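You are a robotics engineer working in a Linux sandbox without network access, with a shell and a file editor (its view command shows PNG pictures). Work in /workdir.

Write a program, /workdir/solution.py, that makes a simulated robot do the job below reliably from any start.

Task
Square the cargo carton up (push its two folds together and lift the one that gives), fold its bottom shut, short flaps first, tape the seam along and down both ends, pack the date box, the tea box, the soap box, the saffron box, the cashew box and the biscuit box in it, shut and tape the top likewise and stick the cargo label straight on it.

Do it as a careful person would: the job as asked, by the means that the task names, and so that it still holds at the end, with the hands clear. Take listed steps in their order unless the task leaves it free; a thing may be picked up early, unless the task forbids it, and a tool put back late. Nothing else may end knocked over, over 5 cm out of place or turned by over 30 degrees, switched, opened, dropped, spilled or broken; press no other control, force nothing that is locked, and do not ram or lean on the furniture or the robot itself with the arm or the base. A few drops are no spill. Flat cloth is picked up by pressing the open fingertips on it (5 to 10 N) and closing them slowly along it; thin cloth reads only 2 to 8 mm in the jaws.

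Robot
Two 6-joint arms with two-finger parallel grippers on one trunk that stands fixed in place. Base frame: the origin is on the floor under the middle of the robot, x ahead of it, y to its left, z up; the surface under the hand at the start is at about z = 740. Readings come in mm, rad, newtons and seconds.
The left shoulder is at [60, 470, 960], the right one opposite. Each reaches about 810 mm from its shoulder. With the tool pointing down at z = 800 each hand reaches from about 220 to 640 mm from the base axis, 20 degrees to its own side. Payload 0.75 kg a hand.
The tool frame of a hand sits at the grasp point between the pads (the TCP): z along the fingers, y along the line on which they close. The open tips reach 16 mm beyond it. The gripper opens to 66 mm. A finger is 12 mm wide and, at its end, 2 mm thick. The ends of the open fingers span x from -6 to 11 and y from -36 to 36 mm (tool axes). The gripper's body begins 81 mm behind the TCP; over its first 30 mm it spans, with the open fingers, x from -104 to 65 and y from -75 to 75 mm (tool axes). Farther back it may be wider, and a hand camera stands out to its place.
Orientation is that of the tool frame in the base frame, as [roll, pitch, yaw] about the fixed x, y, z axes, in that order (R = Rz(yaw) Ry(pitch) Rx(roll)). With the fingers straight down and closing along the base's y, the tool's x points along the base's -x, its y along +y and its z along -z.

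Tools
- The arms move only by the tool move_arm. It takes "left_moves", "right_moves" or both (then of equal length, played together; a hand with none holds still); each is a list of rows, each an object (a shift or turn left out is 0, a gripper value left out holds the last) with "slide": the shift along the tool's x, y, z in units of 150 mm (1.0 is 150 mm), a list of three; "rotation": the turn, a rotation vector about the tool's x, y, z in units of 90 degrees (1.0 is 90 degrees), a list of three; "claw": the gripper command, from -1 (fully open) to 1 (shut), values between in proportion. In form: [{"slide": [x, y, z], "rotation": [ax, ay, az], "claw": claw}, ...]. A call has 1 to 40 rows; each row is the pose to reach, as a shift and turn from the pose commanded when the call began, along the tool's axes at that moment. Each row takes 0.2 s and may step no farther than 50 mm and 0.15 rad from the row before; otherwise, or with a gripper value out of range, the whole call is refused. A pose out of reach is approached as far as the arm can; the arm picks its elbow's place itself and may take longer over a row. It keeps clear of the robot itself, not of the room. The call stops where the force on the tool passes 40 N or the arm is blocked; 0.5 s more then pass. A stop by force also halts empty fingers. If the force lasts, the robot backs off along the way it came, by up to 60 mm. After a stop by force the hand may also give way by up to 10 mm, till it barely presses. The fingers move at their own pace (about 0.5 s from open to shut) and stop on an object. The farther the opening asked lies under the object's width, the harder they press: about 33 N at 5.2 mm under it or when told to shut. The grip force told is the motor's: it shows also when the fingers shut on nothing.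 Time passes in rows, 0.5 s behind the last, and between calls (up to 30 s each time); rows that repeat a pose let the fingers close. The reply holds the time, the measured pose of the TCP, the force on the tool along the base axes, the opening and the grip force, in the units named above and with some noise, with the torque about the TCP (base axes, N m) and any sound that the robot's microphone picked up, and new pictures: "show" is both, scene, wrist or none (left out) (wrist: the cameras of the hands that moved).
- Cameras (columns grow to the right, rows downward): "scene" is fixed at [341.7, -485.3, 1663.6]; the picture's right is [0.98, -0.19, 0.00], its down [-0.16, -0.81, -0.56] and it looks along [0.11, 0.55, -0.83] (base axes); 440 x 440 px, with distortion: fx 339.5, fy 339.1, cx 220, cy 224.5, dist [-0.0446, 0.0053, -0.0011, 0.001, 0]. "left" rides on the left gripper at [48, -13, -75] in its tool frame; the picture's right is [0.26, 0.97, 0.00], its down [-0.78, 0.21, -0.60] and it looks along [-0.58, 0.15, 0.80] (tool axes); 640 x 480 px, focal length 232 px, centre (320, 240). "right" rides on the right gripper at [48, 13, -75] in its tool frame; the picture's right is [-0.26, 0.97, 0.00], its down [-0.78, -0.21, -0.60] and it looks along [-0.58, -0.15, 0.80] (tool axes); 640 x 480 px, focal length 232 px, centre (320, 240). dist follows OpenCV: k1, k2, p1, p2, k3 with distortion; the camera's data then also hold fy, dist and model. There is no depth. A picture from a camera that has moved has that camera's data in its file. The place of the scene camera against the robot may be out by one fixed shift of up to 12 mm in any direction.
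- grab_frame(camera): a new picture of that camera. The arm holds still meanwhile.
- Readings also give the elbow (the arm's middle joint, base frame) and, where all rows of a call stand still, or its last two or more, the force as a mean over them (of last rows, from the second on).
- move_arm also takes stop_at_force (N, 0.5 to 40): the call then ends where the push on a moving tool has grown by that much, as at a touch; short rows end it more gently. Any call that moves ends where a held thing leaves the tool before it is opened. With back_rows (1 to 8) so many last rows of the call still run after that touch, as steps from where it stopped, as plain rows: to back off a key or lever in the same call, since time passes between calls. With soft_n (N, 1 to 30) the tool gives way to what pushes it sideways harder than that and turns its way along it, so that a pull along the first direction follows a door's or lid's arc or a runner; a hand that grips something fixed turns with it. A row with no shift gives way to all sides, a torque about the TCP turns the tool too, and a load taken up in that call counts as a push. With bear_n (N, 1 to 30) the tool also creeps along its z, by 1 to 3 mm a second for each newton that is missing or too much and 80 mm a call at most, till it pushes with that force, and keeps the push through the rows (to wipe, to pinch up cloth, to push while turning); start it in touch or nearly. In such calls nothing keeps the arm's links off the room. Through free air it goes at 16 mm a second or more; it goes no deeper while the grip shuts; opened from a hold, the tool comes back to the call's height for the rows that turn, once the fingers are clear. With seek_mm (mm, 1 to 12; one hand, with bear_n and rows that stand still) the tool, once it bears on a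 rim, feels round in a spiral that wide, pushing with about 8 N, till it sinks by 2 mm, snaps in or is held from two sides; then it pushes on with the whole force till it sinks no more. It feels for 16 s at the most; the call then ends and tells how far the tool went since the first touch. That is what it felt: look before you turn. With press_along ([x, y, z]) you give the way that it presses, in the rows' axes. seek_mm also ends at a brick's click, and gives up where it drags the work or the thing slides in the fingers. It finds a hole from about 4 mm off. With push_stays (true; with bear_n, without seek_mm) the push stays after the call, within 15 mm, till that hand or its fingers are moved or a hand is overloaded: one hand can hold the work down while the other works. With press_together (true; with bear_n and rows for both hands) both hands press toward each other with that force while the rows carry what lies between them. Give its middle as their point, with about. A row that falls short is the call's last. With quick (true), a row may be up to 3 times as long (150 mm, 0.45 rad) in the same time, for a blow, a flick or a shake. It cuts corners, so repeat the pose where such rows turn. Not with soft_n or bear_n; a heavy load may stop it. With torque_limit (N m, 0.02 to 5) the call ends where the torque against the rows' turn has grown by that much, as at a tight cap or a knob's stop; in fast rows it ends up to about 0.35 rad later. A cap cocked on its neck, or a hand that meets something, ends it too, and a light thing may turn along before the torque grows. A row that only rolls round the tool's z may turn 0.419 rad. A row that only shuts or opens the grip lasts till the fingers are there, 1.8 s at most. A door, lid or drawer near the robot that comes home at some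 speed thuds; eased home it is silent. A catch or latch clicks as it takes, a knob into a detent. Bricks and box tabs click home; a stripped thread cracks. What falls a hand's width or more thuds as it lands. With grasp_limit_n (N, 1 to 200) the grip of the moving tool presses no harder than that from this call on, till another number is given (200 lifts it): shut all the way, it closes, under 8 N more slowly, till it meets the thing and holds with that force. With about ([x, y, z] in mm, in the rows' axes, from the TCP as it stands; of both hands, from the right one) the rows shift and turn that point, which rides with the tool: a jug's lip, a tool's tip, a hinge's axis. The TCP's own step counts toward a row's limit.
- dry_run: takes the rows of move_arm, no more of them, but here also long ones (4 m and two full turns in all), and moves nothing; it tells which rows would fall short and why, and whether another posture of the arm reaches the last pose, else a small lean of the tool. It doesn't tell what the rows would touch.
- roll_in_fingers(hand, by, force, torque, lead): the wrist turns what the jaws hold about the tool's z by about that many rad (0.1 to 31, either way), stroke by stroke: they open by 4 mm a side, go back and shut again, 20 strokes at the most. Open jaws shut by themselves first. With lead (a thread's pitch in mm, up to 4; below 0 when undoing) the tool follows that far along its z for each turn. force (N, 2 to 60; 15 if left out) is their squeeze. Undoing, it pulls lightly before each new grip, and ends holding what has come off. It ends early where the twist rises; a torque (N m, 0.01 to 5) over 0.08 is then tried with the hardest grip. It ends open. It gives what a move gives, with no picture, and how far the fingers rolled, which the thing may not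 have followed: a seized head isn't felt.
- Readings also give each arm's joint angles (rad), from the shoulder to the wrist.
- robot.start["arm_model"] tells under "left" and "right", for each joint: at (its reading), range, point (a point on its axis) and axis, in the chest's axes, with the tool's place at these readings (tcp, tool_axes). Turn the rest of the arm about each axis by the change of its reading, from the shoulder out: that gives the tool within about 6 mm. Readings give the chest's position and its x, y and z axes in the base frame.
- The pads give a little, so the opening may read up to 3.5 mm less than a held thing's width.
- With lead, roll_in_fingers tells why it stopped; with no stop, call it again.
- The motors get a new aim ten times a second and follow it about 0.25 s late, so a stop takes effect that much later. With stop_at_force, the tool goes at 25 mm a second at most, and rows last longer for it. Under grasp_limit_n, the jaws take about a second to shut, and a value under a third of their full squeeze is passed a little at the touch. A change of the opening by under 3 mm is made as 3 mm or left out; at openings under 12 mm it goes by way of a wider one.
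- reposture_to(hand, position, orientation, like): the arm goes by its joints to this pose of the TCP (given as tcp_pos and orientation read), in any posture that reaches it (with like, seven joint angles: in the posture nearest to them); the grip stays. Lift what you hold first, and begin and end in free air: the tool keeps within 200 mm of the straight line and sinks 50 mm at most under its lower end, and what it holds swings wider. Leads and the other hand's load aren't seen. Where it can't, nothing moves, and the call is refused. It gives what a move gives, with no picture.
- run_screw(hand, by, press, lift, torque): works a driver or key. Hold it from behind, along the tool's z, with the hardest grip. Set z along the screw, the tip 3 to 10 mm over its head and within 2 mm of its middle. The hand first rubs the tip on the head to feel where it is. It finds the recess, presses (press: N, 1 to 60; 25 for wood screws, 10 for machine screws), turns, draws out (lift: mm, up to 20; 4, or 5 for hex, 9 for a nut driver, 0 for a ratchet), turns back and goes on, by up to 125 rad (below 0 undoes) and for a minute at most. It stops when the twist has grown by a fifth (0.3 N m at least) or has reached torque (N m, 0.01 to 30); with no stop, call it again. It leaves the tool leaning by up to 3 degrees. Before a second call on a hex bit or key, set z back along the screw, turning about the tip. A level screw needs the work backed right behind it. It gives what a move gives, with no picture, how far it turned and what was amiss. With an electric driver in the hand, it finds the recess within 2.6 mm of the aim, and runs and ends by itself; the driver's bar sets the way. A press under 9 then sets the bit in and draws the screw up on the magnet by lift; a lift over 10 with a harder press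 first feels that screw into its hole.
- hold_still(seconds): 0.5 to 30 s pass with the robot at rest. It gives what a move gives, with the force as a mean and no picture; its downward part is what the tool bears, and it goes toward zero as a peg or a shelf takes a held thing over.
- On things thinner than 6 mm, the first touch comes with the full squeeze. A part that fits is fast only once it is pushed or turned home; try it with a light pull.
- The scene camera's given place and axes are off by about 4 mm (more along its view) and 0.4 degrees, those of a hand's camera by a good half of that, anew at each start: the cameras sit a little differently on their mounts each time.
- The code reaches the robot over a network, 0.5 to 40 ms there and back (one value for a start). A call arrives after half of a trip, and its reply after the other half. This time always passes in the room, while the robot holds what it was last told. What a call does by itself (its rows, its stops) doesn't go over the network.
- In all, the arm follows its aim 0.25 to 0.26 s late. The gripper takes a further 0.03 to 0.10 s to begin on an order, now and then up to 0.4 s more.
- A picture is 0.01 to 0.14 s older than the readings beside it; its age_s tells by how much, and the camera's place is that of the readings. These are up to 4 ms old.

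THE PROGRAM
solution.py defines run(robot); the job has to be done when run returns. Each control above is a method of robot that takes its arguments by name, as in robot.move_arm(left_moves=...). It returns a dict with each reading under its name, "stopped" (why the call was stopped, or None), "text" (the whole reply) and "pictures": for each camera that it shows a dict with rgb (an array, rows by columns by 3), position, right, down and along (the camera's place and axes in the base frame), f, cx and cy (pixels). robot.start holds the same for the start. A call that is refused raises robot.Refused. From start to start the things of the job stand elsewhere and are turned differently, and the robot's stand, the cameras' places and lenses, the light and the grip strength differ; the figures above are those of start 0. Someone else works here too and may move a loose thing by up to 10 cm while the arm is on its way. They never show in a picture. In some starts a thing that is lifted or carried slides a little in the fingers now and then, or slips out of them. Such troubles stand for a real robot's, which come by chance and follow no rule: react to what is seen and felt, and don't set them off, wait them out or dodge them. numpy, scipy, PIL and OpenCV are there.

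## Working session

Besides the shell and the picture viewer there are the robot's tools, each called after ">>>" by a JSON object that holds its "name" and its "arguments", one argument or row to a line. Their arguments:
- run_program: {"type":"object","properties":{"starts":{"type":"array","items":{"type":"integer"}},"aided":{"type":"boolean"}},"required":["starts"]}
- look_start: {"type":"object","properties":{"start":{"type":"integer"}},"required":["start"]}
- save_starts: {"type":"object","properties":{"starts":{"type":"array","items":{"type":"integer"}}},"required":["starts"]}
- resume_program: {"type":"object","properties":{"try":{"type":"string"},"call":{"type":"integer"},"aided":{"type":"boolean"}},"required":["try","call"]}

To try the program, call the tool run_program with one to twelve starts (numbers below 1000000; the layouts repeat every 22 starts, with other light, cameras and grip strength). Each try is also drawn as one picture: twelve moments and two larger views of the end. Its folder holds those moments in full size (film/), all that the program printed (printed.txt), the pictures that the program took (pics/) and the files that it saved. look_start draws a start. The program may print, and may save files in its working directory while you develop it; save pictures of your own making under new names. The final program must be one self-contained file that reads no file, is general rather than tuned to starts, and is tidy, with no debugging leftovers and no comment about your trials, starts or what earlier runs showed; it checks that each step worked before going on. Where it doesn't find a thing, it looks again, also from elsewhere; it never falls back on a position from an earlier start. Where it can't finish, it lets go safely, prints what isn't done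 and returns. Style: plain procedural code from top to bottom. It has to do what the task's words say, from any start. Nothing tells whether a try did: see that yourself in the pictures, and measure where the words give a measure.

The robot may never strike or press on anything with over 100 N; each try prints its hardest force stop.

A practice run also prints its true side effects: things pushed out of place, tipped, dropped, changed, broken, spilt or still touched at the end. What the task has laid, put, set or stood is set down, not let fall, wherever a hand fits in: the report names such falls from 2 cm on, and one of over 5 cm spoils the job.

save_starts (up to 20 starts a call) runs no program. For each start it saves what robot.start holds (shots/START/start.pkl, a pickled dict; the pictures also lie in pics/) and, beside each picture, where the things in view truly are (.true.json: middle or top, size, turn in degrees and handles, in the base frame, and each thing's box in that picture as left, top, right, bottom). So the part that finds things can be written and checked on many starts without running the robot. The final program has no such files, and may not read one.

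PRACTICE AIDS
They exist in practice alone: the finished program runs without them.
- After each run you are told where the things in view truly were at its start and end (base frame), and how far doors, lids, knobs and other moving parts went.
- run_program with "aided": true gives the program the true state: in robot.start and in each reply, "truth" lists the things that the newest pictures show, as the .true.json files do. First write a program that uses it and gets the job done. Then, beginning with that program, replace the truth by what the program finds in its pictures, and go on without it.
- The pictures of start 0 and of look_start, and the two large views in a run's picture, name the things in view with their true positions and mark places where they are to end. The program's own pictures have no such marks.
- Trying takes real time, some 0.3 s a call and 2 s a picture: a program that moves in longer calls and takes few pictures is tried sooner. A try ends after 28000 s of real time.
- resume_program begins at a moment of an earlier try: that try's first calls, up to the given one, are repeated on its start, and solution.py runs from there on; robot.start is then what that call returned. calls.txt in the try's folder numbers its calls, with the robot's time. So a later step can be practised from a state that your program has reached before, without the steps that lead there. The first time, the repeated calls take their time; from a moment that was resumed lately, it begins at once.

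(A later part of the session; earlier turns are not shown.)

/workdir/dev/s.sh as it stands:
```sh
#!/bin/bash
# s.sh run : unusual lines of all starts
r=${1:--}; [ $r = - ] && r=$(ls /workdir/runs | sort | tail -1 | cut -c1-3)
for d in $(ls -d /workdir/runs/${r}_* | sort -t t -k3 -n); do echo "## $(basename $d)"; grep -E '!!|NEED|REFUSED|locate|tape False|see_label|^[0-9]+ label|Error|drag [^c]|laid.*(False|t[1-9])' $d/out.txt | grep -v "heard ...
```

>>> {"name": "run_program", "arguments": {
  "starts": [91,92,93,94,95,96,97,98,99,100,101,102],
  "aided": true
}}

```text
start 91: the program ran to its end; ended at 1084 s after 500 calls; force stops 0; side effects: none; picture: runs/096_start91/film.png
truly, at the start (base frame, mm): cargo carton middle [370.0, 135.0, 742.0], turned -90.0 degrees; date box middle [521.0, 504.0, 758.0], turned 2.0 degrees; cargo carton inside top [325.0, 135.0, 828.0], turned -90.0 degrees; tea box middle [239.0, 525.0, 760.0], turned 174.0 degrees; soap box middle [248.0, 326.0, 755.0], turned -170.0 degrees; saffron box middle [358.0, 539.0, 751.0], turned 24.0 degrees; cashew box middle [583.0, 352.0, 759.0], turned -19.0 degrees; biscuit box middle [385.0, 344.0, 757.0], turned 34.0 degrees; cargo label middle [270.0, -265.0, 815.0], turned -90.0 degrees; cargo carton back bottom flap middle [276.0, -35.0, 752.0], turned to 0.0 degrees (shut 90.0, open 0.0); cargo carton back wall middle [370.0, -35.0, 752.0], turned to 178.0 degrees (shut 90.0, open 0.0); cargo carton front bottom flap middle [276.0, 135.0, 742.0], turned to 0.0 degrees (shut 90.0, open 0.0); cargo carton left bottom flap middle [280.0, 170.0, 749.0], turned to 0.0 degrees (shut 90.0, open 0.0); cargo carton left wall middle [370.0, 170.0, 749.0], turned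 to 2.0 degrees (shut 90.0, open 0.0); cargo carton back top flap middle [464.0, -35.0, 752.0], turned to 0.0 degrees (shut 90.0, open 0.0); cargo carton front top flap middle [464.0, 135.0, 742.0], turned to 0.0 degrees (shut 90.0, open 0.0)
truly, at the end (base frame, mm): cargo carton middle [450.0, 29.0, 792.0], turned -32.0 degrees; cargo label middle [382.0, -81.0, 845.0], turned 60.0 degrees; label feeder middle [296.0, -265.0, 777.0], turned -90.0 degrees; red tape gun middle [524.0, -375.0, 769.0], turned 82.0 degrees; cargo carton back wall middle [360.0, -120.0, 792.0], turned to 90.5 degrees (shut 90.0, open 0.0); cargo carton back top flap middle [382.0, -83.0, 843.0], turned to 90.2 degrees (shut 90.0, open 0.0); cargo carton right top flap middle [472.0, -87.0, 839.0], turned to 90.0 degrees (shut 90.0, open 0.0); cargo carton right wall middle [508.0, -110.0, 792.0], turned to 89.5 degrees (shut 90.0, open 0.0)
truly, parts that move: cargo carton back bottom flap turns from 90 (shut) to 0 (open) degrees: 0 at the start, -2.7 to 90.3 on the way, 90 at the end; cargo carton back wall turns from 90 (shut) to 0 (open) degrees: 178 at the start, 45 to 178 on the way, 90.5 at the end; cargo carton front bottom flap turns from 90 (shut) to 0 (open) degrees: 0 at the start, -1.5 to 90.3 on the way, 90 at the end; cargo carton left bottom flap turns from 90 (shut) to 0 (open) degrees: 0 at the start, 0 to 112 on the way, 89.7 at the end; cargo carton left wall turns from 90 (shut) to 0 (open) degrees: 2 at the start, 2 to 109.9 on the way, 89.5 at the end; cargo carton back top flap turns from 90 (shut) to 0 (open) degrees: 0 at the start, -2 to 90.3 on the way, 90.2 at the end; cargo carton front top flap turns from 90 (shut) to 0 (open) degrees: 0 at the start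, 0 to 90.3 on the way, 90.2 at the end; cargo carton left top flap turns from 90 (shut) to 0 (open) degrees: 0 at the start, 0 to 113.6 on the way, 90 at the end
The carton is packed, taped and labelled.

start 92: the program ran to its end; ended at 1061 s after 476 calls; force stops 0; side effects: none; picture: runs/096_start92/film.png
truly, at the start (base frame, mm): cargo carton middle [420.0, 135.0, 742.0], turned -90.0 degrees; date box middle [324.0, 538.0, 758.0], turned -164.0 degrees; cargo carton inside top [375.0, 135.0, 828.0], turned -90.0 degrees; tea box middle [292.0, 448.0, 760.0], turned 0.0 degrees; soap box middle [536.0, 332.0, 755.0], turned 65.0 degrees; saffron box middle [446.0, 390.0, 751.0], turned 57.0 degrees; cashew box middle [449.0, 533.0, 759.0], turned -35.0 degrees; biscuit box middle [617.0, 482.0, 757.0], turned -31.0 degrees; cargo label middle [320.0, -265.0, 815.0], turned -90.0 degrees; cargo carton back bottom flap middle [326.0, -35.0, 752.0], turned to 0.0 degrees (shut 90.0, open 0.0); cargo carton front bottom flap middle [326.0, 135.0, 742.0], turned to 0.0 degrees (shut 90.0, open 0.0); cargo carton back wall middle [420.0, -35.0, 752.0], turned to 178.0 degrees (shut 90.0, open 0.0); cargo carton left bottom flap middle [330.0, 170.0, 749.0], turned to 0.0 degrees (shut 90.0, open 0.0); cargo carton left wall middle [420.0, 170.0, 749.0], turned to 2.0 degrees (shut 90.0, open 0.0); cargo carton back top flap middle [514.0, -35.0, 752.0], turned to 0.0 degrees (shut 90.0, open 0.0); cargo carton front top flap middle [514.0, 135.0, 742.0], turned to 0.0 degrees (shut 90.0, open 0.0)
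truly, at the end (base frame, mm): cargo carton middle [450.0, 33.0, 792.0], turned -33.0 degrees; cargo label middle [376.0, -71.0, 845.0], turned 57.0 degrees; label feeder middle [346.0, -265.0, 777.0], turned -90.0 degrees; red tape gun middle [574.0, -374.0, 769.0], turned 81.0 degrees; cargo carton back wall middle [357.0, -114.0, 792.0], turned to 90.5 degrees (shut 90.0, open 0.0); cargo carton back top flap middle [381.0, -78.0, 843.0], turned to 90.3 degrees (shut 90.0, open 0.0); cargo carton right top flap middle [470.0, -83.0, 839.0], turned to 90.0 degrees (shut 90.0, open 0.0)
truly, parts that move: cargo carton back bottom flap turns from 90 (shut) to 0 (open) degrees: 0 at the start, -2.6 to 90.3 on the way, 90 at the end; cargo carton front bottom flap turns from 90 (shut) to 0 (open) degrees: 0 at the start, -1.3 to 90.3 on the way, 90 at the end; cargo carton back wall turns from 90 (shut) to 0 (open) degrees: 178 at the start, 45 to 178 on the way, 90.5 at the end; cargo carton left bottom flap turns from 90 (shut) to 0 (open) degrees: 0 at the start, 0 to 111.6 on the way, 89.7 at the end; cargo carton left wall turns from 90 (shut) to 0 (open) degrees: 2 at the start, 2 to 109.1 on the way, 89.5 at the end; cargo carton back top flap turns from 90 (shut) to 0 (open) degrees: 0 at the start, -1.8 to 90.3 on the way, 90.3 at the end; cargo carton front top flap turns from 90 (shut) to 0 (open) degrees: 0 at the start, 0 to 90.3 on the way, 90.2 at the end; cargo carton left top flap turns from 90 (shut) to 0 (open) degrees: 0 at the start, 0 to 113.3 on the way, 90 at the end
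The carton is packed, taped and labelled.

start 93: the program ran to its end; ended at 1184 s after 533 calls; force stops 0; side effects: none; picture: runs/096_start93/film.png
truly, at the start (base frame, mm): cargo carton middle [391.0, 111.0, 742.0], turned -79.0 degrees; date box middle [371.0, 381.0, 758.0], turned -1.0 degrees; cargo carton inside top [348.0, 102.0, 828.0], turned -79.0 degrees; tea box middle [385.0, 488.0, 760.0], turned -61.0 degrees; soap box middle [492.0, 331.0, 755.0], turned 116.0 degrees; saffron box middle [520.0, 480.0, 751.0], turned 95.0 degrees; cashew box middle [629.0, 328.0, 759.0], turned -159.0 degrees; biscuit box middle [660.0, 454.0, 757.0], turned 52.0 degrees; cargo label middle [411.0, -323.0, 815.0], turned -65.0 degrees; cargo carton back bottom flap middle [333.0, -74.0, 752.0], turned to 0.0 degrees (shut 90.0, open 0.0); cargo carton front bottom flap middle [299.0, 93.0, 742.0], turned to 0.0 degrees (shut 90.0, open 0.0); cargo carton left bottom flap middle [296.0, 128.0, 749.0], turned to 0.0 degrees (shut 90.0, open 0.0); cargo carton back wall middle [425.0, -55.0, 752.0], turned to 178.0 degrees (shut 90.0, open 0.0); cargo carton left wall middle [384.0, 146.0, 749.0], turned to 2.0 degrees (shut 90.0, open 0.0); cargo carton back top flap middle [517.0, -37.0, 752.0], turned to 0.0 degrees (shut 90.0, open 0.0); cargo carton front top flap middle [483.0, 130.0, 742.0], turned to 0.0 degrees (shut 90.0, open 0.0)
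truly, at the end (base frame, mm): cargo carton middle [440.0, 24.0, 792.0], turned -32.0 degrees; cargo label middle [374.0, -86.0, 845.0], turned 58.0 degrees; label feeder middle [434.0, -312.0, 777.0], turned -65.0 degrees; cargo carton back wall middle [350.0, -124.0, 792.0], turned to 90.5 degrees (shut 90.0, open 0.0); cargo carton back top flap middle [373.0, -87.0, 843.0], turned to 90.3 degrees (shut 90.0, open 0.0); cargo carton right top flap middle [462.0, -92.0, 839.0], turned to 90.0 degrees (shut 90.0, open 0.0)
truly, parts that move: cargo carton back bottom flap turns from 90 (shut) to 0 (open) degrees: 0 at the start, -2.8 to 90.3 on the way, 90 at the end; cargo carton front bottom flap turns from 90 (shut) to 0 (open) degrees: 0 at the start, -1.5 to 90.3 on the way, 90 at the end; cargo carton left bottom flap turns from 90 (shut) to 0 (open) degrees: 0 at the start, 0 to 113.6 on the way, 89.7 at the end; cargo carton back wall turns from 90 (shut) to 0 (open) degrees: 178 at the start, 45 to 178 on the way, 90.5 at the end; cargo carton left wall turns from 90 (shut) to 0 (open) degrees: 2 at the start, 2 to 108.2 on the way, 89.5 at the end; cargo carton back top flap turns from 90 (shut) to 0 (open) degrees: 0 at the start, -2.2 to 90.3 on the way, 90.3 at the end; cargo carton front top flap turns from 90 (shut) to 0 (open) degrees: 0 at the start, 0 to 90.3 on the way, 90.2 at the end; cargo carton left top flap turns from 90 (shut) to 0 (open) degrees: 0 at the start, 0 to 115.8 on the way, 90 at the end
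The carton is packed, taped and labelled.

start 94: the program ran to its end; ended at 1029 s after 474 calls; force stops 0; side effects: none; picture: runs/096_start94/film.png
truly, at the start (base frame, mm): cargo carton middle [370.0, 135.0, 742.0], turned -90.0 degrees; date box middle [316.0, 339.0, 758.0], turned 102.0 degrees; cargo carton inside top [325.0, 135.0, 828.0], turned -90.0 degrees; tea box middle [427.0, 528.0, 760.0], turned 1.0 degrees; soap box middle [300.0, 471.0, 755.0], turned -113.0 degrees; saffron box middle [415.0, 425.0, 751.0], turned -153.0 degrees; cashew box middle [538.0, 314.0, 759.0], turned -122.0 degrees; biscuit box middle [564.0, 505.0, 757.0], turned -43.0 degrees; cargo label middle [270.0, -265.0, 815.0], turned -90.0 degrees; cargo carton back bottom flap middle [276.0, -35.0, 752.0], turned to 0.0 degrees (shut 90.0, open 0.0); cargo carton back wall middle [370.0, -35.0, 752.0], turned to 178.0 degrees (shut 90.0, open 0.0); cargo carton front bottom flap middle [276.0, 135.0, 742.0], turned to 0.0 degrees (shut 90.0, open 0.0); cargo carton left bottom flap middle [280.0, 170.0, 749.0], turned to 0.0 degrees (shut 90.0, open 0.0); cargo carton left wall middle [370.0, 170.0, 749.0], turned to 2.0 degrees (shut 90.0, open 0.0); cargo carton back top flap middle [464.0, -35.0, 752.0], turned to 0.0 degrees (shut 90.0, open 0.0); cargo carton front top flap middle [464.0, 135.0, 742.0], turned to 0.0 degrees (shut 90.0, open 0.0)
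truly, at the end (base frame, mm): cargo carton middle [447.0, 29.0, 792.0], turned -33.0 degrees; cargo label middle [379.0, -80.0, 845.0], turned 58.0 degrees; label feeder middle [296.0, -265.0, 777.0], turned -90.0 degrees; red tape gun middle [522.0, -370.0, 769.0], turned 81.0 degrees; cargo carton back wall middle [355.0, -118.0, 792.0], turned to 90.5 degrees (shut 90.0, open 0.0); cargo carton back top flap middle [378.0, -82.0, 843.0], turned to 90.2 degrees (shut 90.0, open 0.0); cargo carton right top flap middle [467.0, -87.0, 839.0], turned to 90.0 degrees (shut 90.0, open 0.0)
truly, parts that move: cargo carton back bottom flap turns from 90 (shut) to 0 (open) degrees: 0 at the start, -2.5 to 90.3 on the way, 90 at the end; cargo carton back wall turns from 90 (shut) to 0 (open) degrees: 178 at the start, 45 to 178 on the way, 90.5 at the end; cargo carton front bottom flap turns from 90 (shut) to 0 (open) degrees: 0 at the start, -1.5 to 90.3 on the way, 90 at the end; cargo carton left bottom flap turns from 90 (shut) to 0 (open) degrees: 0 at the start, 0 to 113.4 on the way, 89.7 at the end; cargo carton left wall turns from 90 (shut) to 0 (open) degrees: 2 at the start, 2 to 104.1 on the way, 89.5 at the end; cargo carton back top flap turns from 90 (shut) to 0 (open) degrees: 0 at the start, -1.8 to 90.3 on the way, 90.2 at the end; cargo carton front top flap turns from 90 (shut) to 0 (open) degrees: 0 at the start, -0.1 to 90.3 on the way, 90.2 at the end; cargo carton left top flap turns from 90 (shut) to 0 (open) degrees: 0 at the start, 0 to 110.2 on the way, 90 at the end
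The carton is packed, taped and labelled.

start 95: the program ran to its end; ended at 1037 s after 474 calls; force stops 0; side effects: none; picture: runs/096_start95/film.png
truly, at the start (base frame, mm): cargo carton middle [370.0, 135.0, 742.0], turned -90.0 degrees; date box middle [290.0, 411.0, 758.0], turned -66.0 degrees; cargo carton inside top [325.0, 135.0, 828.0], turned -90.0 degrees; tea box middle [267.0, 519.0, 760.0], turned -13.0 degrees; soap box middle [424.0, 399.0, 755.0], turned 39.0 degrees; saffron box middle [404.0, 505.0, 751.0], turned 114.0 degrees; cashew box middle [531.0, 314.0, 759.0], turned 1.0 degrees; biscuit box middle [526.0, 511.0, 757.0], turned 32.0 degrees; cargo label middle [270.0, -265.0, 815.0], turned -90.0 degrees; cargo carton back bottom flap middle [276.0, -35.0, 752.0], turned to 0.0 degrees (shut 90.0, open 0.0); cargo carton back wall middle [370.0, -35.0, 752.0], turned to 178.0 degrees (shut 90.0, open 0.0); cargo carton front bottom flap middle [276.0, 135.0, 742.0], turned to 0.0 degrees (shut 90.0, open 0.0); cargo carton left bottom flap middle [280.0, 170.0, 749.0], turned to 0.0 degrees (shut 90.0, open 0.0); cargo carton back top flap middle [464.0, -35.0, 752.0], turned to 0.0 degrees (shut 90.0, open 0.0); cargo carton left wall middle [370.0, 170.0, 749.0], turned to 2.0 degrees (shut 90.0, open 0.0); cargo carton front top flap middle [464.0, 135.0, 742.0], turned to 0.0 degrees (shut 90.0, open 0.0)
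truly, at the end (base frame, mm): cargo carton middle [433.0, 39.0, 792.0], turned -29.0 degrees; cargo label middle [371.0, -72.0, 846.0], turned 63.0 degrees; label feeder middle [296.0, -265.0, 777.0], turned -90.0 degrees; red tape gun middle [523.0, -371.0, 769.0], turned 80.0 degrees; cargo carton back wall middle [351.0, -114.0, 792.0], turned to 90.5 degrees (shut 90.0, open 0.0); cargo carton back top flap middle [371.0, -76.0, 843.0], turned to 90.2 degrees (shut 90.0, open 0.0); cargo carton right top flap middle [461.0, -76.0, 839.0], turned to 89.9 degrees (shut 90.0, open 0.0)
truly, parts that move: cargo carton back bottom flap turns from 90 (shut) to 0 (open) degrees: 0 at the start, -2.5 to 90.3 on the way, 90 at the end; cargo carton back wall turns from 90 (shut) to 0 (open) degrees: 178 at the start, 45 to 178 on the way, 90.5 at the end; cargo carton front bottom flap turns from 90 (shut) to 0 (open) degrees: 0 at the start, -1.5 to 90.3 on the way, 90 at the end; cargo carton left bottom flap turns from 90 (shut) to 0 (open) degrees: 0 at the start, 0 to 111.5 on the way, 89.7 at the end; cargo carton back top flap turns from 90 (shut) to 0 (open) degrees: 0 at the start, -2.8 to 90.3 on the way, 90.2 at the end; cargo carton left wall turns from 90 (shut) to 0 (open) degrees: 2 at the start, 2 to 108 on the way, 89.5 at the end; cargo carton front top flap turns from 90 (shut) to 0 (open) degrees: 0 at the start, 0 to 90.3 on the way, 90.2 at the end; cargo carton left top flap turns from 90 (shut) to 0 (open) degrees: 0 at the start, 0 to 111.4 on the way, 89.9 at the end
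The carton is packed, taped and labelled.

start 96: the program ran to its end; ended at 1061 s after 501 calls; force stops 0; side effects: none; picture: runs/096_start96/film.png
truly, at the start (base frame, mm): cargo carton middle [470.0, 135.0, 742.0], turned -90.0 degrees; date box middle [332.0, 373.0, 758.0], turned -104.0 degrees; cargo carton inside top [425.0, 135.0, 828.0], turned -90.0 degrees; tea box middle [381.0, 504.0, 760.0], turned -41.0 degrees; soap box middle [436.0, 312.0, 755.0], turned -176.0 degrees; saffron box middle [507.0, 466.0, 751.0], turned -133.0 degrees; cashew box middle [668.0, 293.0, 759.0], turned -91.0 degrees; biscuit box middle [719.0, 415.0, 757.0], turned 42.0 degrees; cargo label middle [370.0, -265.0, 815.0], turned -90.0 degrees; cargo carton back bottom flap middle [376.0, -35.0, 752.0], turned to 0.0 degrees (shut 90.0, open 0.0); cargo carton right bottom flap middle [380.0, -70.0, 745.0], turned to -0.0 degrees (shut 90.0, open 0.0); cargo carton back wall middle [470.0, -35.0, 752.0], turned to 178.0 degrees (shut 90.0, open 0.0); cargo carton right wall middle [470.0, -70.0, 745.0], turned to 2.0 degrees (shut 90.0, open 0.0); cargo carton front bottom flap middle [376.0, 135.0, 742.0], turned to 0.0 degrees (shut 90.0, open 0.0); cargo carton left bottom flap middle [380.0, 170.0, 749.0], turned to 0.0 degrees (shut 90.0, open 0.0); cargo carton back top flap middle [564.0, -35.0, 752.0], turned to 0.0 degrees (shut 90.0, open 0.0)
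truly, at the end (base frame, mm): cargo label middle [377.0, -77.0, 845.0], turned 58.0 degrees; label feeder middle [396.0, -265.0, 777.0], turned -90.0 degrees; cargo carton back wall middle [356.0, -118.0, 792.0], turned to 90.6 degrees (shut 90.0, open 0.0); cargo carton back top flap middle [379.0, -81.0, 843.0], turned to 90.3 degrees (shut 90.0, open 0.0); red tape gun middle [619.0, -374.0, 769.0], turned 79.0 degrees; cargo carton right top flap middle [468.0, -87.0, 839.0], turned to 90.0 degrees (shut 90.0, open 0.0)
truly, parts that move: cargo carton back bottom flap turns from 90 (shut) to 0 (open) degrees: 0 at the start, -2.5 to 90.3 on the way, 90 at the end; cargo carton right bottom flap turns from 90 (shut) to 0 (open) degrees: -0 at the start, -0 to 111.1 on the way, 89.7 at the end; cargo carton back wall turns from 90 (shut) to 0 (open) degrees: 178 at the start, 45 to 178 on the way, 90.6 at the end; cargo carton right wall turns from 90 (shut) to 0 (open) degrees: 2 at the start, 2 to 135 on the way, 89.4 at the end; cargo carton front bottom flap turns from 90 (shut) to 0 (open) degrees: 0 at the start, -1.5 to 90.3 on the way, 90 at the end; cargo carton left bottom flap turns from 90 (shut) to 0 (open) degrees: 0 at the start, 0 to 112.9 on the way, 89.7 at the end; cargo carton back top flap turns from 90 (shut) to 0 (open) degrees: 0 at the start, -2.6 to 90.3 on the way, 90.3 at the end; cargo carton left wall turns from 90 (shut) to 0 (open) degrees: 2 at the start, 2 to 108.5 on the way, 89.4 at the end
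The carton is packed, taped and labelled.

start 97: the program ran to its end; ended at 1061 s after 485 calls; force stops 0; side effects: none; picture: runs/096_start97/film.png
truly, at the start (base frame, mm): cargo carton middle [470.0, 135.0, 742.0], turned -90.0 degrees; date box middle [371.0, 329.0, 758.0], turned -19.0 degrees; cargo carton inside top [425.0, 135.0, 828.0], turned -90.0 degrees; tea box middle [377.0, 463.0, 760.0], turned 9.0 degrees; soap box middle [562.0, 521.0, 755.0], turned 177.0 degrees; saffron box middle [665.0, 215.0, 751.0], turned 65.0 degrees; cashew box middle [525.0, 334.0, 759.0], turned -3.0 degrees; biscuit box middle [581.0, 437.0, 757.0], turned 15.0 degrees; cargo label middle [370.0, -265.0, 815.0], turned -90.0 degrees; cargo carton back bottom flap middle [376.0, -35.0, 752.0], turned to 0.0 degrees (shut 90.0, open 0.0); cargo carton right bottom flap middle [380.0, -70.0, 745.0], turned to -0.0 degrees (shut 90.0, open 0.0); cargo carton front bottom flap middle [376.0, 135.0, 742.0], turned to 0.0 degrees (shut 90.0, open 0.0); cargo carton back wall middle [470.0, -35.0, 752.0], turned to 178.0 degrees (shut 90.0, open 0.0); cargo carton left bottom flap middle [380.0, 170.0, 749.0], turned to 0.0 degrees (shut 90.0, open 0.0); cargo carton right wall middle [470.0, -70.0, 745.0], turned to 2.0 degrees (shut 90.0, open 0.0); cargo carton left wall middle [470.0, 170.0, 749.0], turned to 2.0 degrees (shut 90.0, open 0.0)
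truly, at the end (base frame, mm): cargo label middle [372.0, -83.0, 845.0], turned 57.0 degrees; label feeder middle [396.0, -265.0, 777.0], turned -90.0 degrees; cargo carton back wall middle [352.0, -121.0, 792.0], turned to 90.5 degrees (shut 90.0, open 0.0); cargo carton back top flap middle [376.0, -85.0, 843.0], turned to 90.2 degrees (shut 90.0, open 0.0); cargo carton right top flap middle [465.0, -91.0, 839.0], turned to 90.0 degrees (shut 90.0, open 0.0); red tape gun middle [623.0, -376.0, 769.0], turned 80.0 degrees
truly, parts that move: cargo carton back bottom flap turns from 90 (shut) to 0 (open) degrees: 0 at the start, -2.4 to 90.3 on the way, 90 at the end; cargo carton right bottom flap turns from 90 (shut) to 0 (open) degrees: -0 at the start, -0 to 111.4 on the way, 89.7 at the end; cargo carton front bottom flap turns from 90 (shut) to 0 (open) degrees: 0 at the start, -1.5 to 90.3 on the way, 90 at the end; cargo carton back wall turns from 90 (shut) to 0 (open) degrees: 178 at the start, 45 to 178 on the way, 90.5 at the end; cargo carton left bottom flap turns from 90 (shut) to 0 (open) degrees: 0 at the start, 0 to 111 on the way, 89.7 at the end; cargo carton right wall turns from 90 (shut) to 0 (open) degrees: 2 at the start, 2 to 135 on the way, 89.5 at the end; cargo carton left wall turns from 90 (shut) to 0 (open) degrees: 2 at the start, 2 to 104.3 on the way, 89.5 at the end; cargo carton left top flap turns from 90 (shut) to 0 (open) degrees: 0 at the start, 0 to 110.5 on the way, 90 at the end
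The carton is packed, taped and labelled.

start 98: the program ran to its end; ended at 1131 s after 501 calls; force stops 0; side effects: none; picture: runs/096_start98/film.png
truly, at the start (base frame, mm): cargo carton middle [464.0, 135.0, 742.0], turned -81.0 degrees; date box middle [304.0, 358.0, 758.0], turned 167.0 degrees; cargo carton inside top [420.0, 127.0, 828.0], turned -81.0 degrees; tea box middle [302.0, 529.0, 760.0], turned 18.0 degrees; soap box middle [516.0, 559.0, 755.0], turned 137.0 degrees; saffron box middle [488.0, 324.0, 751.0], turned -160.0 degrees; cashew box middle [672.0, 368.0, 759.0], turned -86.0 degrees; biscuit box middle [462.0, 410.0, 757.0], turned -14.0 degrees; cargo label middle [356.0, -259.0, 815.0], turned -108.0 degrees; cargo carton front bottom flap middle [372.0, 119.0, 742.0], turned to 0.0 degrees (shut 90.0, open 0.0); cargo carton left bottom flap middle [370.0, 155.0, 749.0], turned to 0.0 degrees (shut 90.0, open 0.0); cargo carton back bottom flap middle [400.0, -48.0, 752.0], turned to 0.0 degrees (shut 90.0, open 0.0); cargo carton left wall middle [459.0, 169.0, 749.0], turned to 2.0 degrees (shut 90.0, open 0.0); cargo carton back wall middle [492.0, -33.0, 752.0], turned to 178.0 degrees (shut 90.0, open 0.0); cargo carton front top flap middle [557.0, 150.0, 742.0], turned to 0.0 degrees (shut 90.0, open 0.0); cargo carton left top flap middle [547.0, 184.0, 749.0], turned to 0.0 degrees (shut 90.0, open 0.0)
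truly, at the end (base frame, mm): cargo label middle [386.0, -77.0, 845.0], turned 57.0 degrees; label feeder middle [381.0, -267.0, 777.0], turned -108.0 degrees; cargo carton back wall middle [362.0, -115.0, 792.0], turned to 90.6 degrees (shut 90.0, open 0.0); red tape gun middle [607.0, -391.0, 769.0], turned 100.0 degrees; cargo carton back top flap middle [385.0, -79.0, 843.0], turned to 90.2 degrees (shut 90.0, open 0.0); cargo carton right top flap middle [474.0, -85.0, 839.0], turned to 90.0 degrees (shut 90.0, open 0.0); cargo carton right wall middle [511.0, -109.0, 792.0], turned to 89.4 degrees (shut 90.0, open 0.0)
truly, parts that move: cargo carton front bottom flap turns from 90 (shut) to 0 (open) degrees: 0 at the start, -1.4 to 90.3 on the way, 90 at the end; cargo carton left bottom flap turns from 90 (shut) to 0 (open) degrees: 0 at the start, 0 to 113.5 on the way, 89.7 at the end; cargo carton back bottom flap turns from 90 (shut) to 0 (open) degrees: 0 at the start, -2.5 to 90.3 on the way, 90 at the end; cargo carton left wall turns from 90 (shut) to 0 (open) degrees: 2 at the start, 2 to 109.7 on the way, 89.4 at the end; cargo carton back wall turns from 90 (shut) to 0 (open) degrees: 178 at the start, 45 to 178 on the way, 90.6 at the end; cargo carton front top flap turns from 90 (shut) to 0 (open) degrees: 0 at the start, 0 to 90.3 on the way, 90.2 at the end; cargo carton left top flap turns from 90 (shut) to 0 (open) degrees: 0 at the start, 0 to 114.1 on the way, 90 at the end; cargo carton right bottom flap turns from 90 (shut) to 0 (open) degrees: -0 at the start, -0 to 111.5 on the way, 89.7 at the end
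The carton is packed, taped and labelled.

start 99: the program ran to its end; ended at 1092 s after 488 calls; force stops 0; side effects: none; picture: runs/096_start99/film.png
truly, at the start (base frame, mm): cargo carton middle [311.0, 112.0, 742.0], turned -89.0 degrees; date box middle [289.0, 347.0, 758.0], turned -81.0 degrees; cargo carton inside top [266.0, 112.0, 828.0], turned -89.0 degrees; tea box middle [246.0, 534.0, 760.0], turned -135.0 degrees; soap box middle [415.0, 323.0, 755.0], turned -93.0 degrees; saffron box middle [369.0, 468.0, 751.0], turned -90.0 degrees; cashew box middle [502.0, 335.0, 759.0], turned 113.0 degrees; biscuit box middle [506.0, 547.0, 757.0], turned 141.0 degrees; cargo label middle [298.0, -289.0, 815.0], turned -72.0 degrees; cargo carton back wall middle [312.0, -58.0, 752.0], turned to 178.0 degrees (shut 90.0, open 0.0); cargo carton back bottom flap middle [218.0, -59.0, 752.0], turned to 0.0 degrees (shut 90.0, open 0.0); cargo carton back top flap middle [406.0, -57.0, 752.0], turned to 0.0 degrees (shut 90.0, open 0.0); cargo carton front bottom flap middle [217.0, 111.0, 742.0], turned to 0.0 degrees (shut 90.0, open 0.0); cargo carton left wall middle [310.0, 147.0, 749.0], turned to 2.0 degrees (shut 90.0, open 0.0); cargo carton left bottom flap middle [220.0, 147.0, 749.0], turned to 0.0 degrees (shut 90.0, open 0.0); cargo carton front top flap middle [405.0, 113.0, 742.0], turned to 0.0 degrees (shut 90.0, open 0.0)
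truly, at the end (base frame, mm): cargo carton middle [449.0, 32.0, 792.0], turned -32.0 degrees; cargo label middle [378.0, -76.0, 845.0], turned 58.0 degrees; label feeder middle [323.0, -281.0, 777.0], turned -72.0 degrees; cargo carton back wall middle [358.0, -116.0, 792.0], turned to 90.5 degrees (shut 90.0, open 0.0); cargo carton back top flap middle [381.0, -80.0, 843.0], turned to 90.3 degrees (shut 90.0, open 0.0); red tape gun middle [610.0, -380.0, 769.0], turned 68.0 degrees; cargo carton right top flap middle [470.0, -84.0, 839.0], turned to 90.0 degrees (shut 90.0, open 0.0)
truly, parts that move: cargo carton back wall turns from 90 (shut) to 0 (open) degrees: 178 at the start, 45 to 178 on the way, 90.5 at the end; cargo carton back bottom flap turns from 90 (shut) to 0 (open) degrees: 0 at the start, -2.6 to 90.3 on the way, 90 at the end; cargo carton back top flap turns from 90 (shut) to 0 (open) degrees: 0 at the start, -1.5 to 90.3 on the way, 90.3 at the end; cargo carton front bottom flap turns from 90 (shut) to 0 (open) degrees: 0 at the start, -1.5 to 90.3 on the way, 90 at the end; cargo carton left wall turns from 90 (shut) to 0 (open) degrees: 2 at the start, 2 to 135 on the way, 89.5 at the end; cargo carton left bottom flap turns from 90 (shut) to 0 (open) degrees: 0 at the start, 0 to 114.9 on the way, 89.7 at the end; cargo carton front top flap turns from 90 (shut) to 0 (open) degrees: 0 at the start, 0 to 90.3 on the way, 90.2 at the end; cargo carton left top flap turns from 90 (shut) to 0 (open) degrees: 0 at the start, 0 to 115.1 on the way, 90 at the end
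The carton is packed, taped and labelled.

start 100: the program ran to its end; ended at 1024 s after 472 calls; force stops 0; side effects: none; picture: runs/096_start100/film.png
truly, at the start (base frame, mm): cargo carton middle [376.0, 77.0, 742.0], turned -76.0 degrees; date box middle [337.0, 308.0, 758.0], turned -19.0 degrees; cargo carton inside top [333.0, 66.0, 828.0], turned -76.0 degrees; tea box middle [338.0, 442.0, 760.0], turned -9.0 degrees; soap box middle [393.0, 540.0, 755.0], turned -132.0 degrees; saffron box middle [554.0, 480.0, 751.0], turned -97.0 degrees; cashew box middle [465.0, 319.0, 759.0], turned -86.0 degrees; biscuit box middle [614.0, 360.0, 757.0], turned 22.0 degrees; cargo label middle [321.0, -319.0, 815.0], turned -60.0 degrees; cargo carton back bottom flap middle [327.0, -111.0, 752.0], turned to 0.0 degrees (shut 90.0, open 0.0); cargo carton front bottom flap middle [285.0, 53.0, 742.0], turned to 0.0 degrees (shut 90.0, open 0.0); cargo carton left bottom flap middle [280.0, 88.0, 749.0], turned to 0.0 degrees (shut 90.0, open 0.0); cargo carton right bottom flap middle [340.0, -144.0, 745.0], turned to -0.0 degrees (shut 90.0, open 0.0); cargo carton back wall middle [418.0, -88.0, 752.0], turned to 178.0 degrees (shut 90.0, open 0.0); cargo carton left wall middle [367.0, 111.0, 749.0], turned to 2.0 degrees (shut 90.0, open 0.0); cargo carton back top flap middle [509.0, -65.0, 752.0], turned to 0.0 degrees (shut 90.0, open 0.0)
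truly, at the end (base frame, mm): cargo label middle [387.0, -78.0, 845.0], turned 59.0 degrees; label feeder middle [343.0, -306.0, 777.0], turned -60.0 degrees; red tape gun middle [560.0, -413.0, 769.0], turned 102.0 degrees; cargo carton back wall middle [363.0, -117.0, 792.0], turned to 90.6 degrees (shut 90.0, open 0.0); cargo carton back top flap middle [386.0, -80.0, 843.0], turned to 90.3 degrees (shut 90.0, open 0.0); cargo carton right top flap middle [475.0, -84.0, 839.0], turned to 90.0 degrees (shut 90.0, open 0.0); cargo carton right wall middle [512.0, -106.0, 792.0], turned to 89.4 degrees (shut 90.0, open 0.0)
truly, parts that move: cargo carton back bottom flap turns from 90 (shut) to 0 (open) degrees: 0 at the start, -2.4 to 90.3 on the way, 90 at the end; cargo carton front bottom flap turns from 90 (shut) to 0 (open) degrees: 0 at the start, -1.5 to 90.3 on the way, 90 at the end; cargo carton left bottom flap turns from 90 (shut) to 0 (open) degrees: 0 at the start, 0 to 113.6 on the way, 89.7 at the end; cargo carton right bottom flap turns from 90 (shut) to 0 (open) degrees: -0 at the start, -0.1 to 112.2 on the way, 89.7 at the end; cargo carton back wall turns from 90 (shut) to 0 (open) degrees: 178 at the start, 45 to 178 on the way, 90.6 at the end; cargo carton left wall turns from 90 (shut) to 0 (open) degrees: 2 at the start, 2 to 108.7 on the way, 89.4 at the end; cargo carton back top flap turns from 90 (shut) to 0 (open) degrees: 0 at the start, -1.9 to 90.3 on the way, 90.3 at the end; cargo carton left top flap turns from 90 (shut) to 0 (open) degrees: 0 at the start, 0 to 113.6 on the way, 90 at the end
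The carton is packed, taped and labelled.

start 101: the program ran to its end; ended at 1067 s after 485 calls; force stops 0; side effects: none; picture: runs/096_start101/film.png
truly, at the start (base frame, mm): cargo carton middle [470.0, 135.0, 742.0], turned -90.0 degrees; date box middle [479.0, 538.0, 758.0], turned 166.0 degrees; cargo carton inside top [425.0, 135.0, 828.0], turned -90.0 degrees; tea box middle [357.0, 393.0, 760.0], turned 179.0 degrees; soap box middle [395.0, 310.0, 755.0], turned -21.0 degrees; saffron box middle [651.0, 513.0, 751.0], turned -160.0 degrees; cashew box middle [545.0, 437.0, 759.0], turned -111.0 degrees; biscuit box middle [653.0, 427.0, 757.0], turned 173.0 degrees; cargo label middle [370.0, -265.0, 815.0], turned -90.0 degrees; cargo carton back bottom flap middle [376.0, -35.0, 752.0], turned to 0.0 degrees (shut 90.0, open 0.0); cargo carton front bottom flap middle [376.0, 135.0, 742.0], turned to 0.0 degrees (shut 90.0, open 0.0); cargo carton left bottom flap middle [380.0, 170.0, 749.0], turned to 0.0 degrees (shut 90.0, open 0.0); cargo carton back wall middle [470.0, -35.0, 752.0], turned to 178.0 degrees (shut 90.0, open 0.0); cargo carton left wall middle [470.0, 170.0, 749.0], turned to 2.0 degrees (shut 90.0, open 0.0); cargo carton back top flap middle [564.0, -35.0, 752.0], turned to 0.0 degrees (shut 90.0, open 0.0); label feeder middle [396.0, -265.0, 777.0], turned -90.0 degrees
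truly, at the end (base frame, mm): cargo carton middle [450.0, 32.0, 792.0], turned -32.0 degrees; cargo label middle [380.0, -76.0, 845.0], turned 59.0 degrees; label feeder middle [396.0, -265.0, 777.0], turned -90.0 degrees; cargo carton back wall middle [359.0, -116.0, 792.0], turned to 90.4 degrees (shut 90.0, open 0.0); cargo carton back top flap middle [382.0, -79.0, 843.0], turned to 90.2 degrees (shut 90.0, open 0.0); red tape gun middle [630.0, -371.0, 769.0], turned 83.0 degrees; cargo carton right top flap middle [471.0, -84.0, 839.0], turned to 90.0 degrees (shut 90.0, open 0.0)
truly, parts that move: cargo carton back bottom flap turns from 90 (shut) to 0 (open) degrees: 0 at the start, -2.6 to 90.3 on the way, 90 at the end; cargo carton front bottom flap turns from 90 (shut) to 0 (open) degrees: 0 at the start, -1.5 to 90.3 on the way, 90 at the end; cargo carton left bottom flap turns from 90 (shut) to 0 (open) degrees: 0 at the start, 0 to 110.6 on the way, 89.7 at the end; cargo carton back wall turns from 90 (shut) to 0 (open) degrees: 178 at the start, 45 to 178 on the way, 90.4 at the end; cargo carton left wall turns from 90 (shut) to 0 (open) degrees: 2 at the start, 2 to 135 on the way, 89.6 at the end; cargo carton back top flap turns from 90 (shut) to 0 (open) degrees: 0 at the start, -1.4 to 90.3 on the way, 90.2 at the end; cargo carton left top flap turns from 90 (shut) to 0 (open) degrees: 0 at the start, 0 to 113.1 on the way, 90 at the end; cargo carton front top flap turns from 90 (shut) to 0 (open) degrees: 0 at the start, 0 to 90.3 on the way, 90.2 at the end
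The carton is packed, taped and labelled.

start 102: the program ran to its end; ended at 1060 s after 482 calls; force stops 0; side effects: none; picture: runs/096_start102/film.png
truly, at the start (base frame, mm): cargo carton middle [513.0, 170.0, 742.0], turned -89.0 degrees; date box middle [296.0, 331.0, 758.0], turned 13.0 degrees; cargo carton inside top [468.0, 170.0, 828.0], turned -89.0 degrees; tea box middle [477.0, 539.0, 760.0], turned -108.0 degrees; soap box middle [312.0, 448.0, 755.0], turned 37.0 degrees; saffron box middle [417.0, 385.0, 751.0], turned -177.0 degrees; cashew box middle [555.0, 346.0, 759.0], turned 10.0 degrees; biscuit box middle [633.0, 425.0, 757.0], turned 176.0 degrees; cargo label middle [312.0, -309.0, 815.0], turned -67.0 degrees; cargo carton back bottom flap middle [421.0, -1.0, 752.0], turned to 0.0 degrees (shut 90.0, open 0.0); cargo carton front bottom flap middle [419.0, 169.0, 742.0], turned to 0.0 degrees (shut 90.0, open 0.0); cargo carton back wall middle [515.0, 1.0, 752.0], turned to 178.0 degrees (shut 90.0, open 0.0); cargo carton left bottom flap middle [423.0, 205.0, 749.0], turned to 0.0 degrees (shut 90.0, open 0.0); cargo carton left wall middle [513.0, 206.0, 749.0], turned to 2.0 degrees (shut 90.0, open 0.0); label feeder middle [336.0, -298.0, 777.0], turned -67.0 degrees; cargo carton back top flap middle [609.0, 2.0, 752.0], turned to 0.0 degrees (shut 90.0, open 0.0)
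truly, at the end (base frame, mm): cargo carton middle [453.0, 30.0, 792.0], turned -33.0 degrees; cargo label middle [380.0, -80.0, 845.0], turned 57.0 degrees; label feeder middle [336.0, -298.0, 777.0], turned -67.0 degrees; red tape gun middle [537.0, -328.0, 769.0], turned 73.0 degrees; cargo carton back wall middle [359.0, -117.0, 792.0], turned to 90.5 degrees (shut 90.0, open 0.0); cargo carton back top flap middle [382.0, -80.0, 843.0], turned to 90.2 degrees (shut 90.0, open 0.0); cargo carton right top flap middle [472.0, -87.0, 839.0], turned to 90.0 degrees (shut 90.0, open 0.0); cargo carton right wall middle [508.0, -110.0, 792.0], turned to 89.5 degrees (shut 90.0, open 0.0)
truly, parts that move: cargo carton back bottom flap turns from 90 (shut) to 0 (open) degrees: 0 at the start, -2.5 to 90.3 on the way, 90 at the end; cargo carton front bottom flap turns from 90 (shut) to 0 (open) degrees: 0 at the start, -1.5 to 90.3 on the way, 90 at the end; cargo carton back wall turns from 90 (shut) to 0 (open) degrees: 178 at the start, 45 to 178 on the way, 90.5 at the end; cargo carton left bottom flap turns from 90 (shut) to 0 (open) degrees: 0 at the start, 0 to 112.8 on the way, 89.7 at the end; cargo carton left wall turns from 90 (shut) to 0 (open) degrees: 2 at the start, 2 to 108.7 on the way, 89.5 at the end; cargo carton back top flap turns from 90 (shut) to 0 (open) degrees: 0 at the start, -1.9 to 90.3 on the way, 90.2 at the end; cargo carton right bottom flap turns from 90 (shut) to 0 (open) degrees: -0 at the start, -0 to 110.8 on the way, 89.7 at the end; cargo carton left top flap turns from 90 (shut) to 0 (open) degrees: 0 at the start, 0 to 113.1 on the way, 90 at the end
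The carton is packed, taped and labelled.
```

```bash
cd /workdir; dev/s.sh 096 130 | grep -v 'locate gun.*calls 0$' | head -70
```

```text
## 096_start91
320 !! lay_box/lay_box/travel:481 stopped in row 7 (left hand): LEFT heard: thud
322 laid biscuit False [0 0 0 0] [278.   2. -88.] y-26 t0
324 locate biscuit [407.2 284.2  61.8] off 36 err [-1.2  0.4 -0.2] calls 2
333 !! lay_box/lay_box/travel:481 stopped in row 4 (left hand): LEFT 
335 laid biscuit False [0 0 0 0] [276.   9. -88.] y-32 t0
337 locate biscuit [399.3 283.4  55.8] off 11 err [-2.2  0.6 -0.2] calls 2
471 !! label_carton/take_label:1870 None right hand OOR: row 5 (row 5: the arm would meet the robot's body; short by 6.0 mm and 0.
477 see_label [-2.1 -2.2 -0. ] 0.95 cargo label [383.0, -81.0, 902.0] y57 t51 (0 ago)
498 label [ 1. 42.  0.] y1.7 0 [844.0, 845.0] 0.95
## 096_start92
389 locate gun [ 570.  -344.1   80.1] off 2 err [1.2 1.7 0.1] calls 2
453 see_label [0.5 6.1 0.2] 0.94 cargo label [373.0, -72.0, 900.0] y56 t52 (0 ago)
474 label [ 4. 40.  0.] y-1.1 0 [844.0, 845.0] 0.95
## 096_start93
52 locate tea [382.7 497.  118.7] off inf err [-7.3  2.  -0.3] calls 0
52 locate saffron [517.8 490.   96.4] off inf err [-7.2  3.   1.4] calls 0
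52 locate cashew [630.  341.2  21.1] off inf err [-4.   6.3  0.1] calls 0
52 locate biscuit [657.6 467.4  52.4] off inf err [-7.5  6.4  0.4] calls 0
156 drag gun [ 713.9 -306.6   82.4] [ 653.9 -306.6   82.4]
165 drag gun [ 652.2 -310.5   83.9] [ 632.2 -310.5   83.9]
174 drag gun [ 634.8 -310.5   82.6] [ 594.8 -290.5   82.6]
281 locate tea [382.9 496.3 119.9] off 1 err [-7.1  1.4  0.9] calls 0
319 locate saffron [517.5 491.2  96.4] off 1 err [-7.5  4.3  1.4] calls 0
338 locate cashew [629.9 341.3  22.2] off 1 err [-4.1  6.3  1.2] calls 0
357 locate biscuit [658.4 467.5  53.3] off 1 err [-6.6  6.6  1.3] calls 0
495 see_label [-2.5 -1.1  0.1] 0.95 cargo label [372.0, -86.0, 904.0] y58 t51 (0 ago)
516 label [ 0. 43.  0.] y-1.4 0 [844.0, 845.0] 0.95
516 drag gun [ 587.5 -315.9   85. ] [ 711. -312.   85.]
519 drag gun [ 551.6 -300.1  111.8] [ 630.5 -268.6  111.8]
522 drag gun [ 585.2 -311.    85.7] [ 711.  -312.    85.7]
## 096_start94
295 locate cashew [544.7 320.2  58.3] off 4 err [4.3 5.6 0.3] calls 0
314 locate biscuit [562.2 512.7 137.4] off 9 err [-4.3  7.1  0.4] calls 0
445 !! label_carton/take_label:1870 None right hand OOR: row 6 (row 6: the arm would meet the robot's body; short by 4.0 mm and 0.
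451 see_label [ 3.9  0.6 -0.3] 0.94 cargo label [380.0, -84.0, 900.0] y56 t51 (0 ago)
472 label [-1. 43.  0.] y0.7 0 [844.0, 845.0] 0.95
## 096_start95
52 locate soap [442.7 393.9  38.5] off inf err [ 7.9  0.1 -0.5] calls 0
52 locate saffron [422.6 502.6 113.8] off inf err [ 7.8  2.8 -0.2] calls 0
52 locate cashew [549.3 307.2   0.2] off inf err [ 7.5 -1.6 -0.8] calls 0
52 locate biscuit [547.  506.2  32.3] off inf err [10.2  0.4  0.3] calls 0
297 locate cashew [540.5 307.4   1. ] off 9 err [-1.4 -1.4 -0. ] calls 0
316 locate biscuit [538.3 503.7  31.5] off 9 err [ 1.5 -2.1 -0.5] calls 0
445 !! label_carton/take_label:1870 None right hand OOR: row 6 (row 6: the arm would meet the robot's body; short by 7.0 mm and 0.
451 see_label [ 2.1 -1.  -0.3] 0.95 cargo label [377.0, -77.0, 904.0] y61 t51 (0 ago)
472 label [ 1. 38.  1.] y2.4 0 [844.0, 847.0] 0.95
## 096_start96
261 locate soap [441.4 313.4   3.4] off 1 err [-0.6  2.3 -0.6] calls 2
308 locate cashew [704.5 289.7  91.1] off 32 err [-1.5  2.6  2.1] calls 0
478 see_label [-1.4 -0.2  0.1] 0.95 cargo label [379.0, -77.0, 902.0] y58 t51 (0 ago)
499 label [ 3. 38.  0.] y0.5 0 [844.0, 845.0] 0.95
## 096_start97
216 !! take_box/come_over/travel:481 None left hand OOR: row 25 (row 25: the arm can't take that pose from this posture; short by 
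257 locate soap [558.2 528.5  -2.2] off 3 err [-7.6  2.8  0.8] calls 0
273 drag saffron [669.1 220.7  66.4] [569.1 260.7  66.4]
462 see_label [-1.6 -1.3 -0.2] 0.95 cargo label [377.0, -84.0, 905.0] y58 t51 (0 ago)
483 label [ 4. 43.  0.] y-0.2 0 [844.0, 845.0] 0.95
## 096_start98
129 drag gun [ 582.6 -357.1   99.7] [ 562.6 -357.1   99.7]
138 drag gun [ 575.7 -358.2   95.4] [ 535.7 -358.2   95.4]
402 locate gun [ 525.8 -361.4   99.3] off 1 err [-7.1  2.  -0.7] calls 2
467 see_label [-2.   1.   0.1] 0.95 cargo label [386.0, -80.0, 901.0] y57 t51 (0 ago)
490 label [-3. 41.  0.] y0.1 0 [844.0, 845.0] 0.95
490 drag gun [ 526.7 -359.1   99.9] [ 584.9 -358.9   99.9]
## 096_start99
220 locate date [286.4 353.7 100.7] off 2 err [1.3 7.3 1.7] calls 0
249 locate tea [277.3 467.4  45.1] off 77 err [ 4.2  2.  -0.9] calls 2
464 see_label [ 1.1 -0.3 -0. ] 0.95 cargo label [380.0, -76.0, 903.0] y57 t52 (0 ago)
486 label [ 4. 46.  0.] y-0.2 0 [844.0, 845.0] 0.94
```

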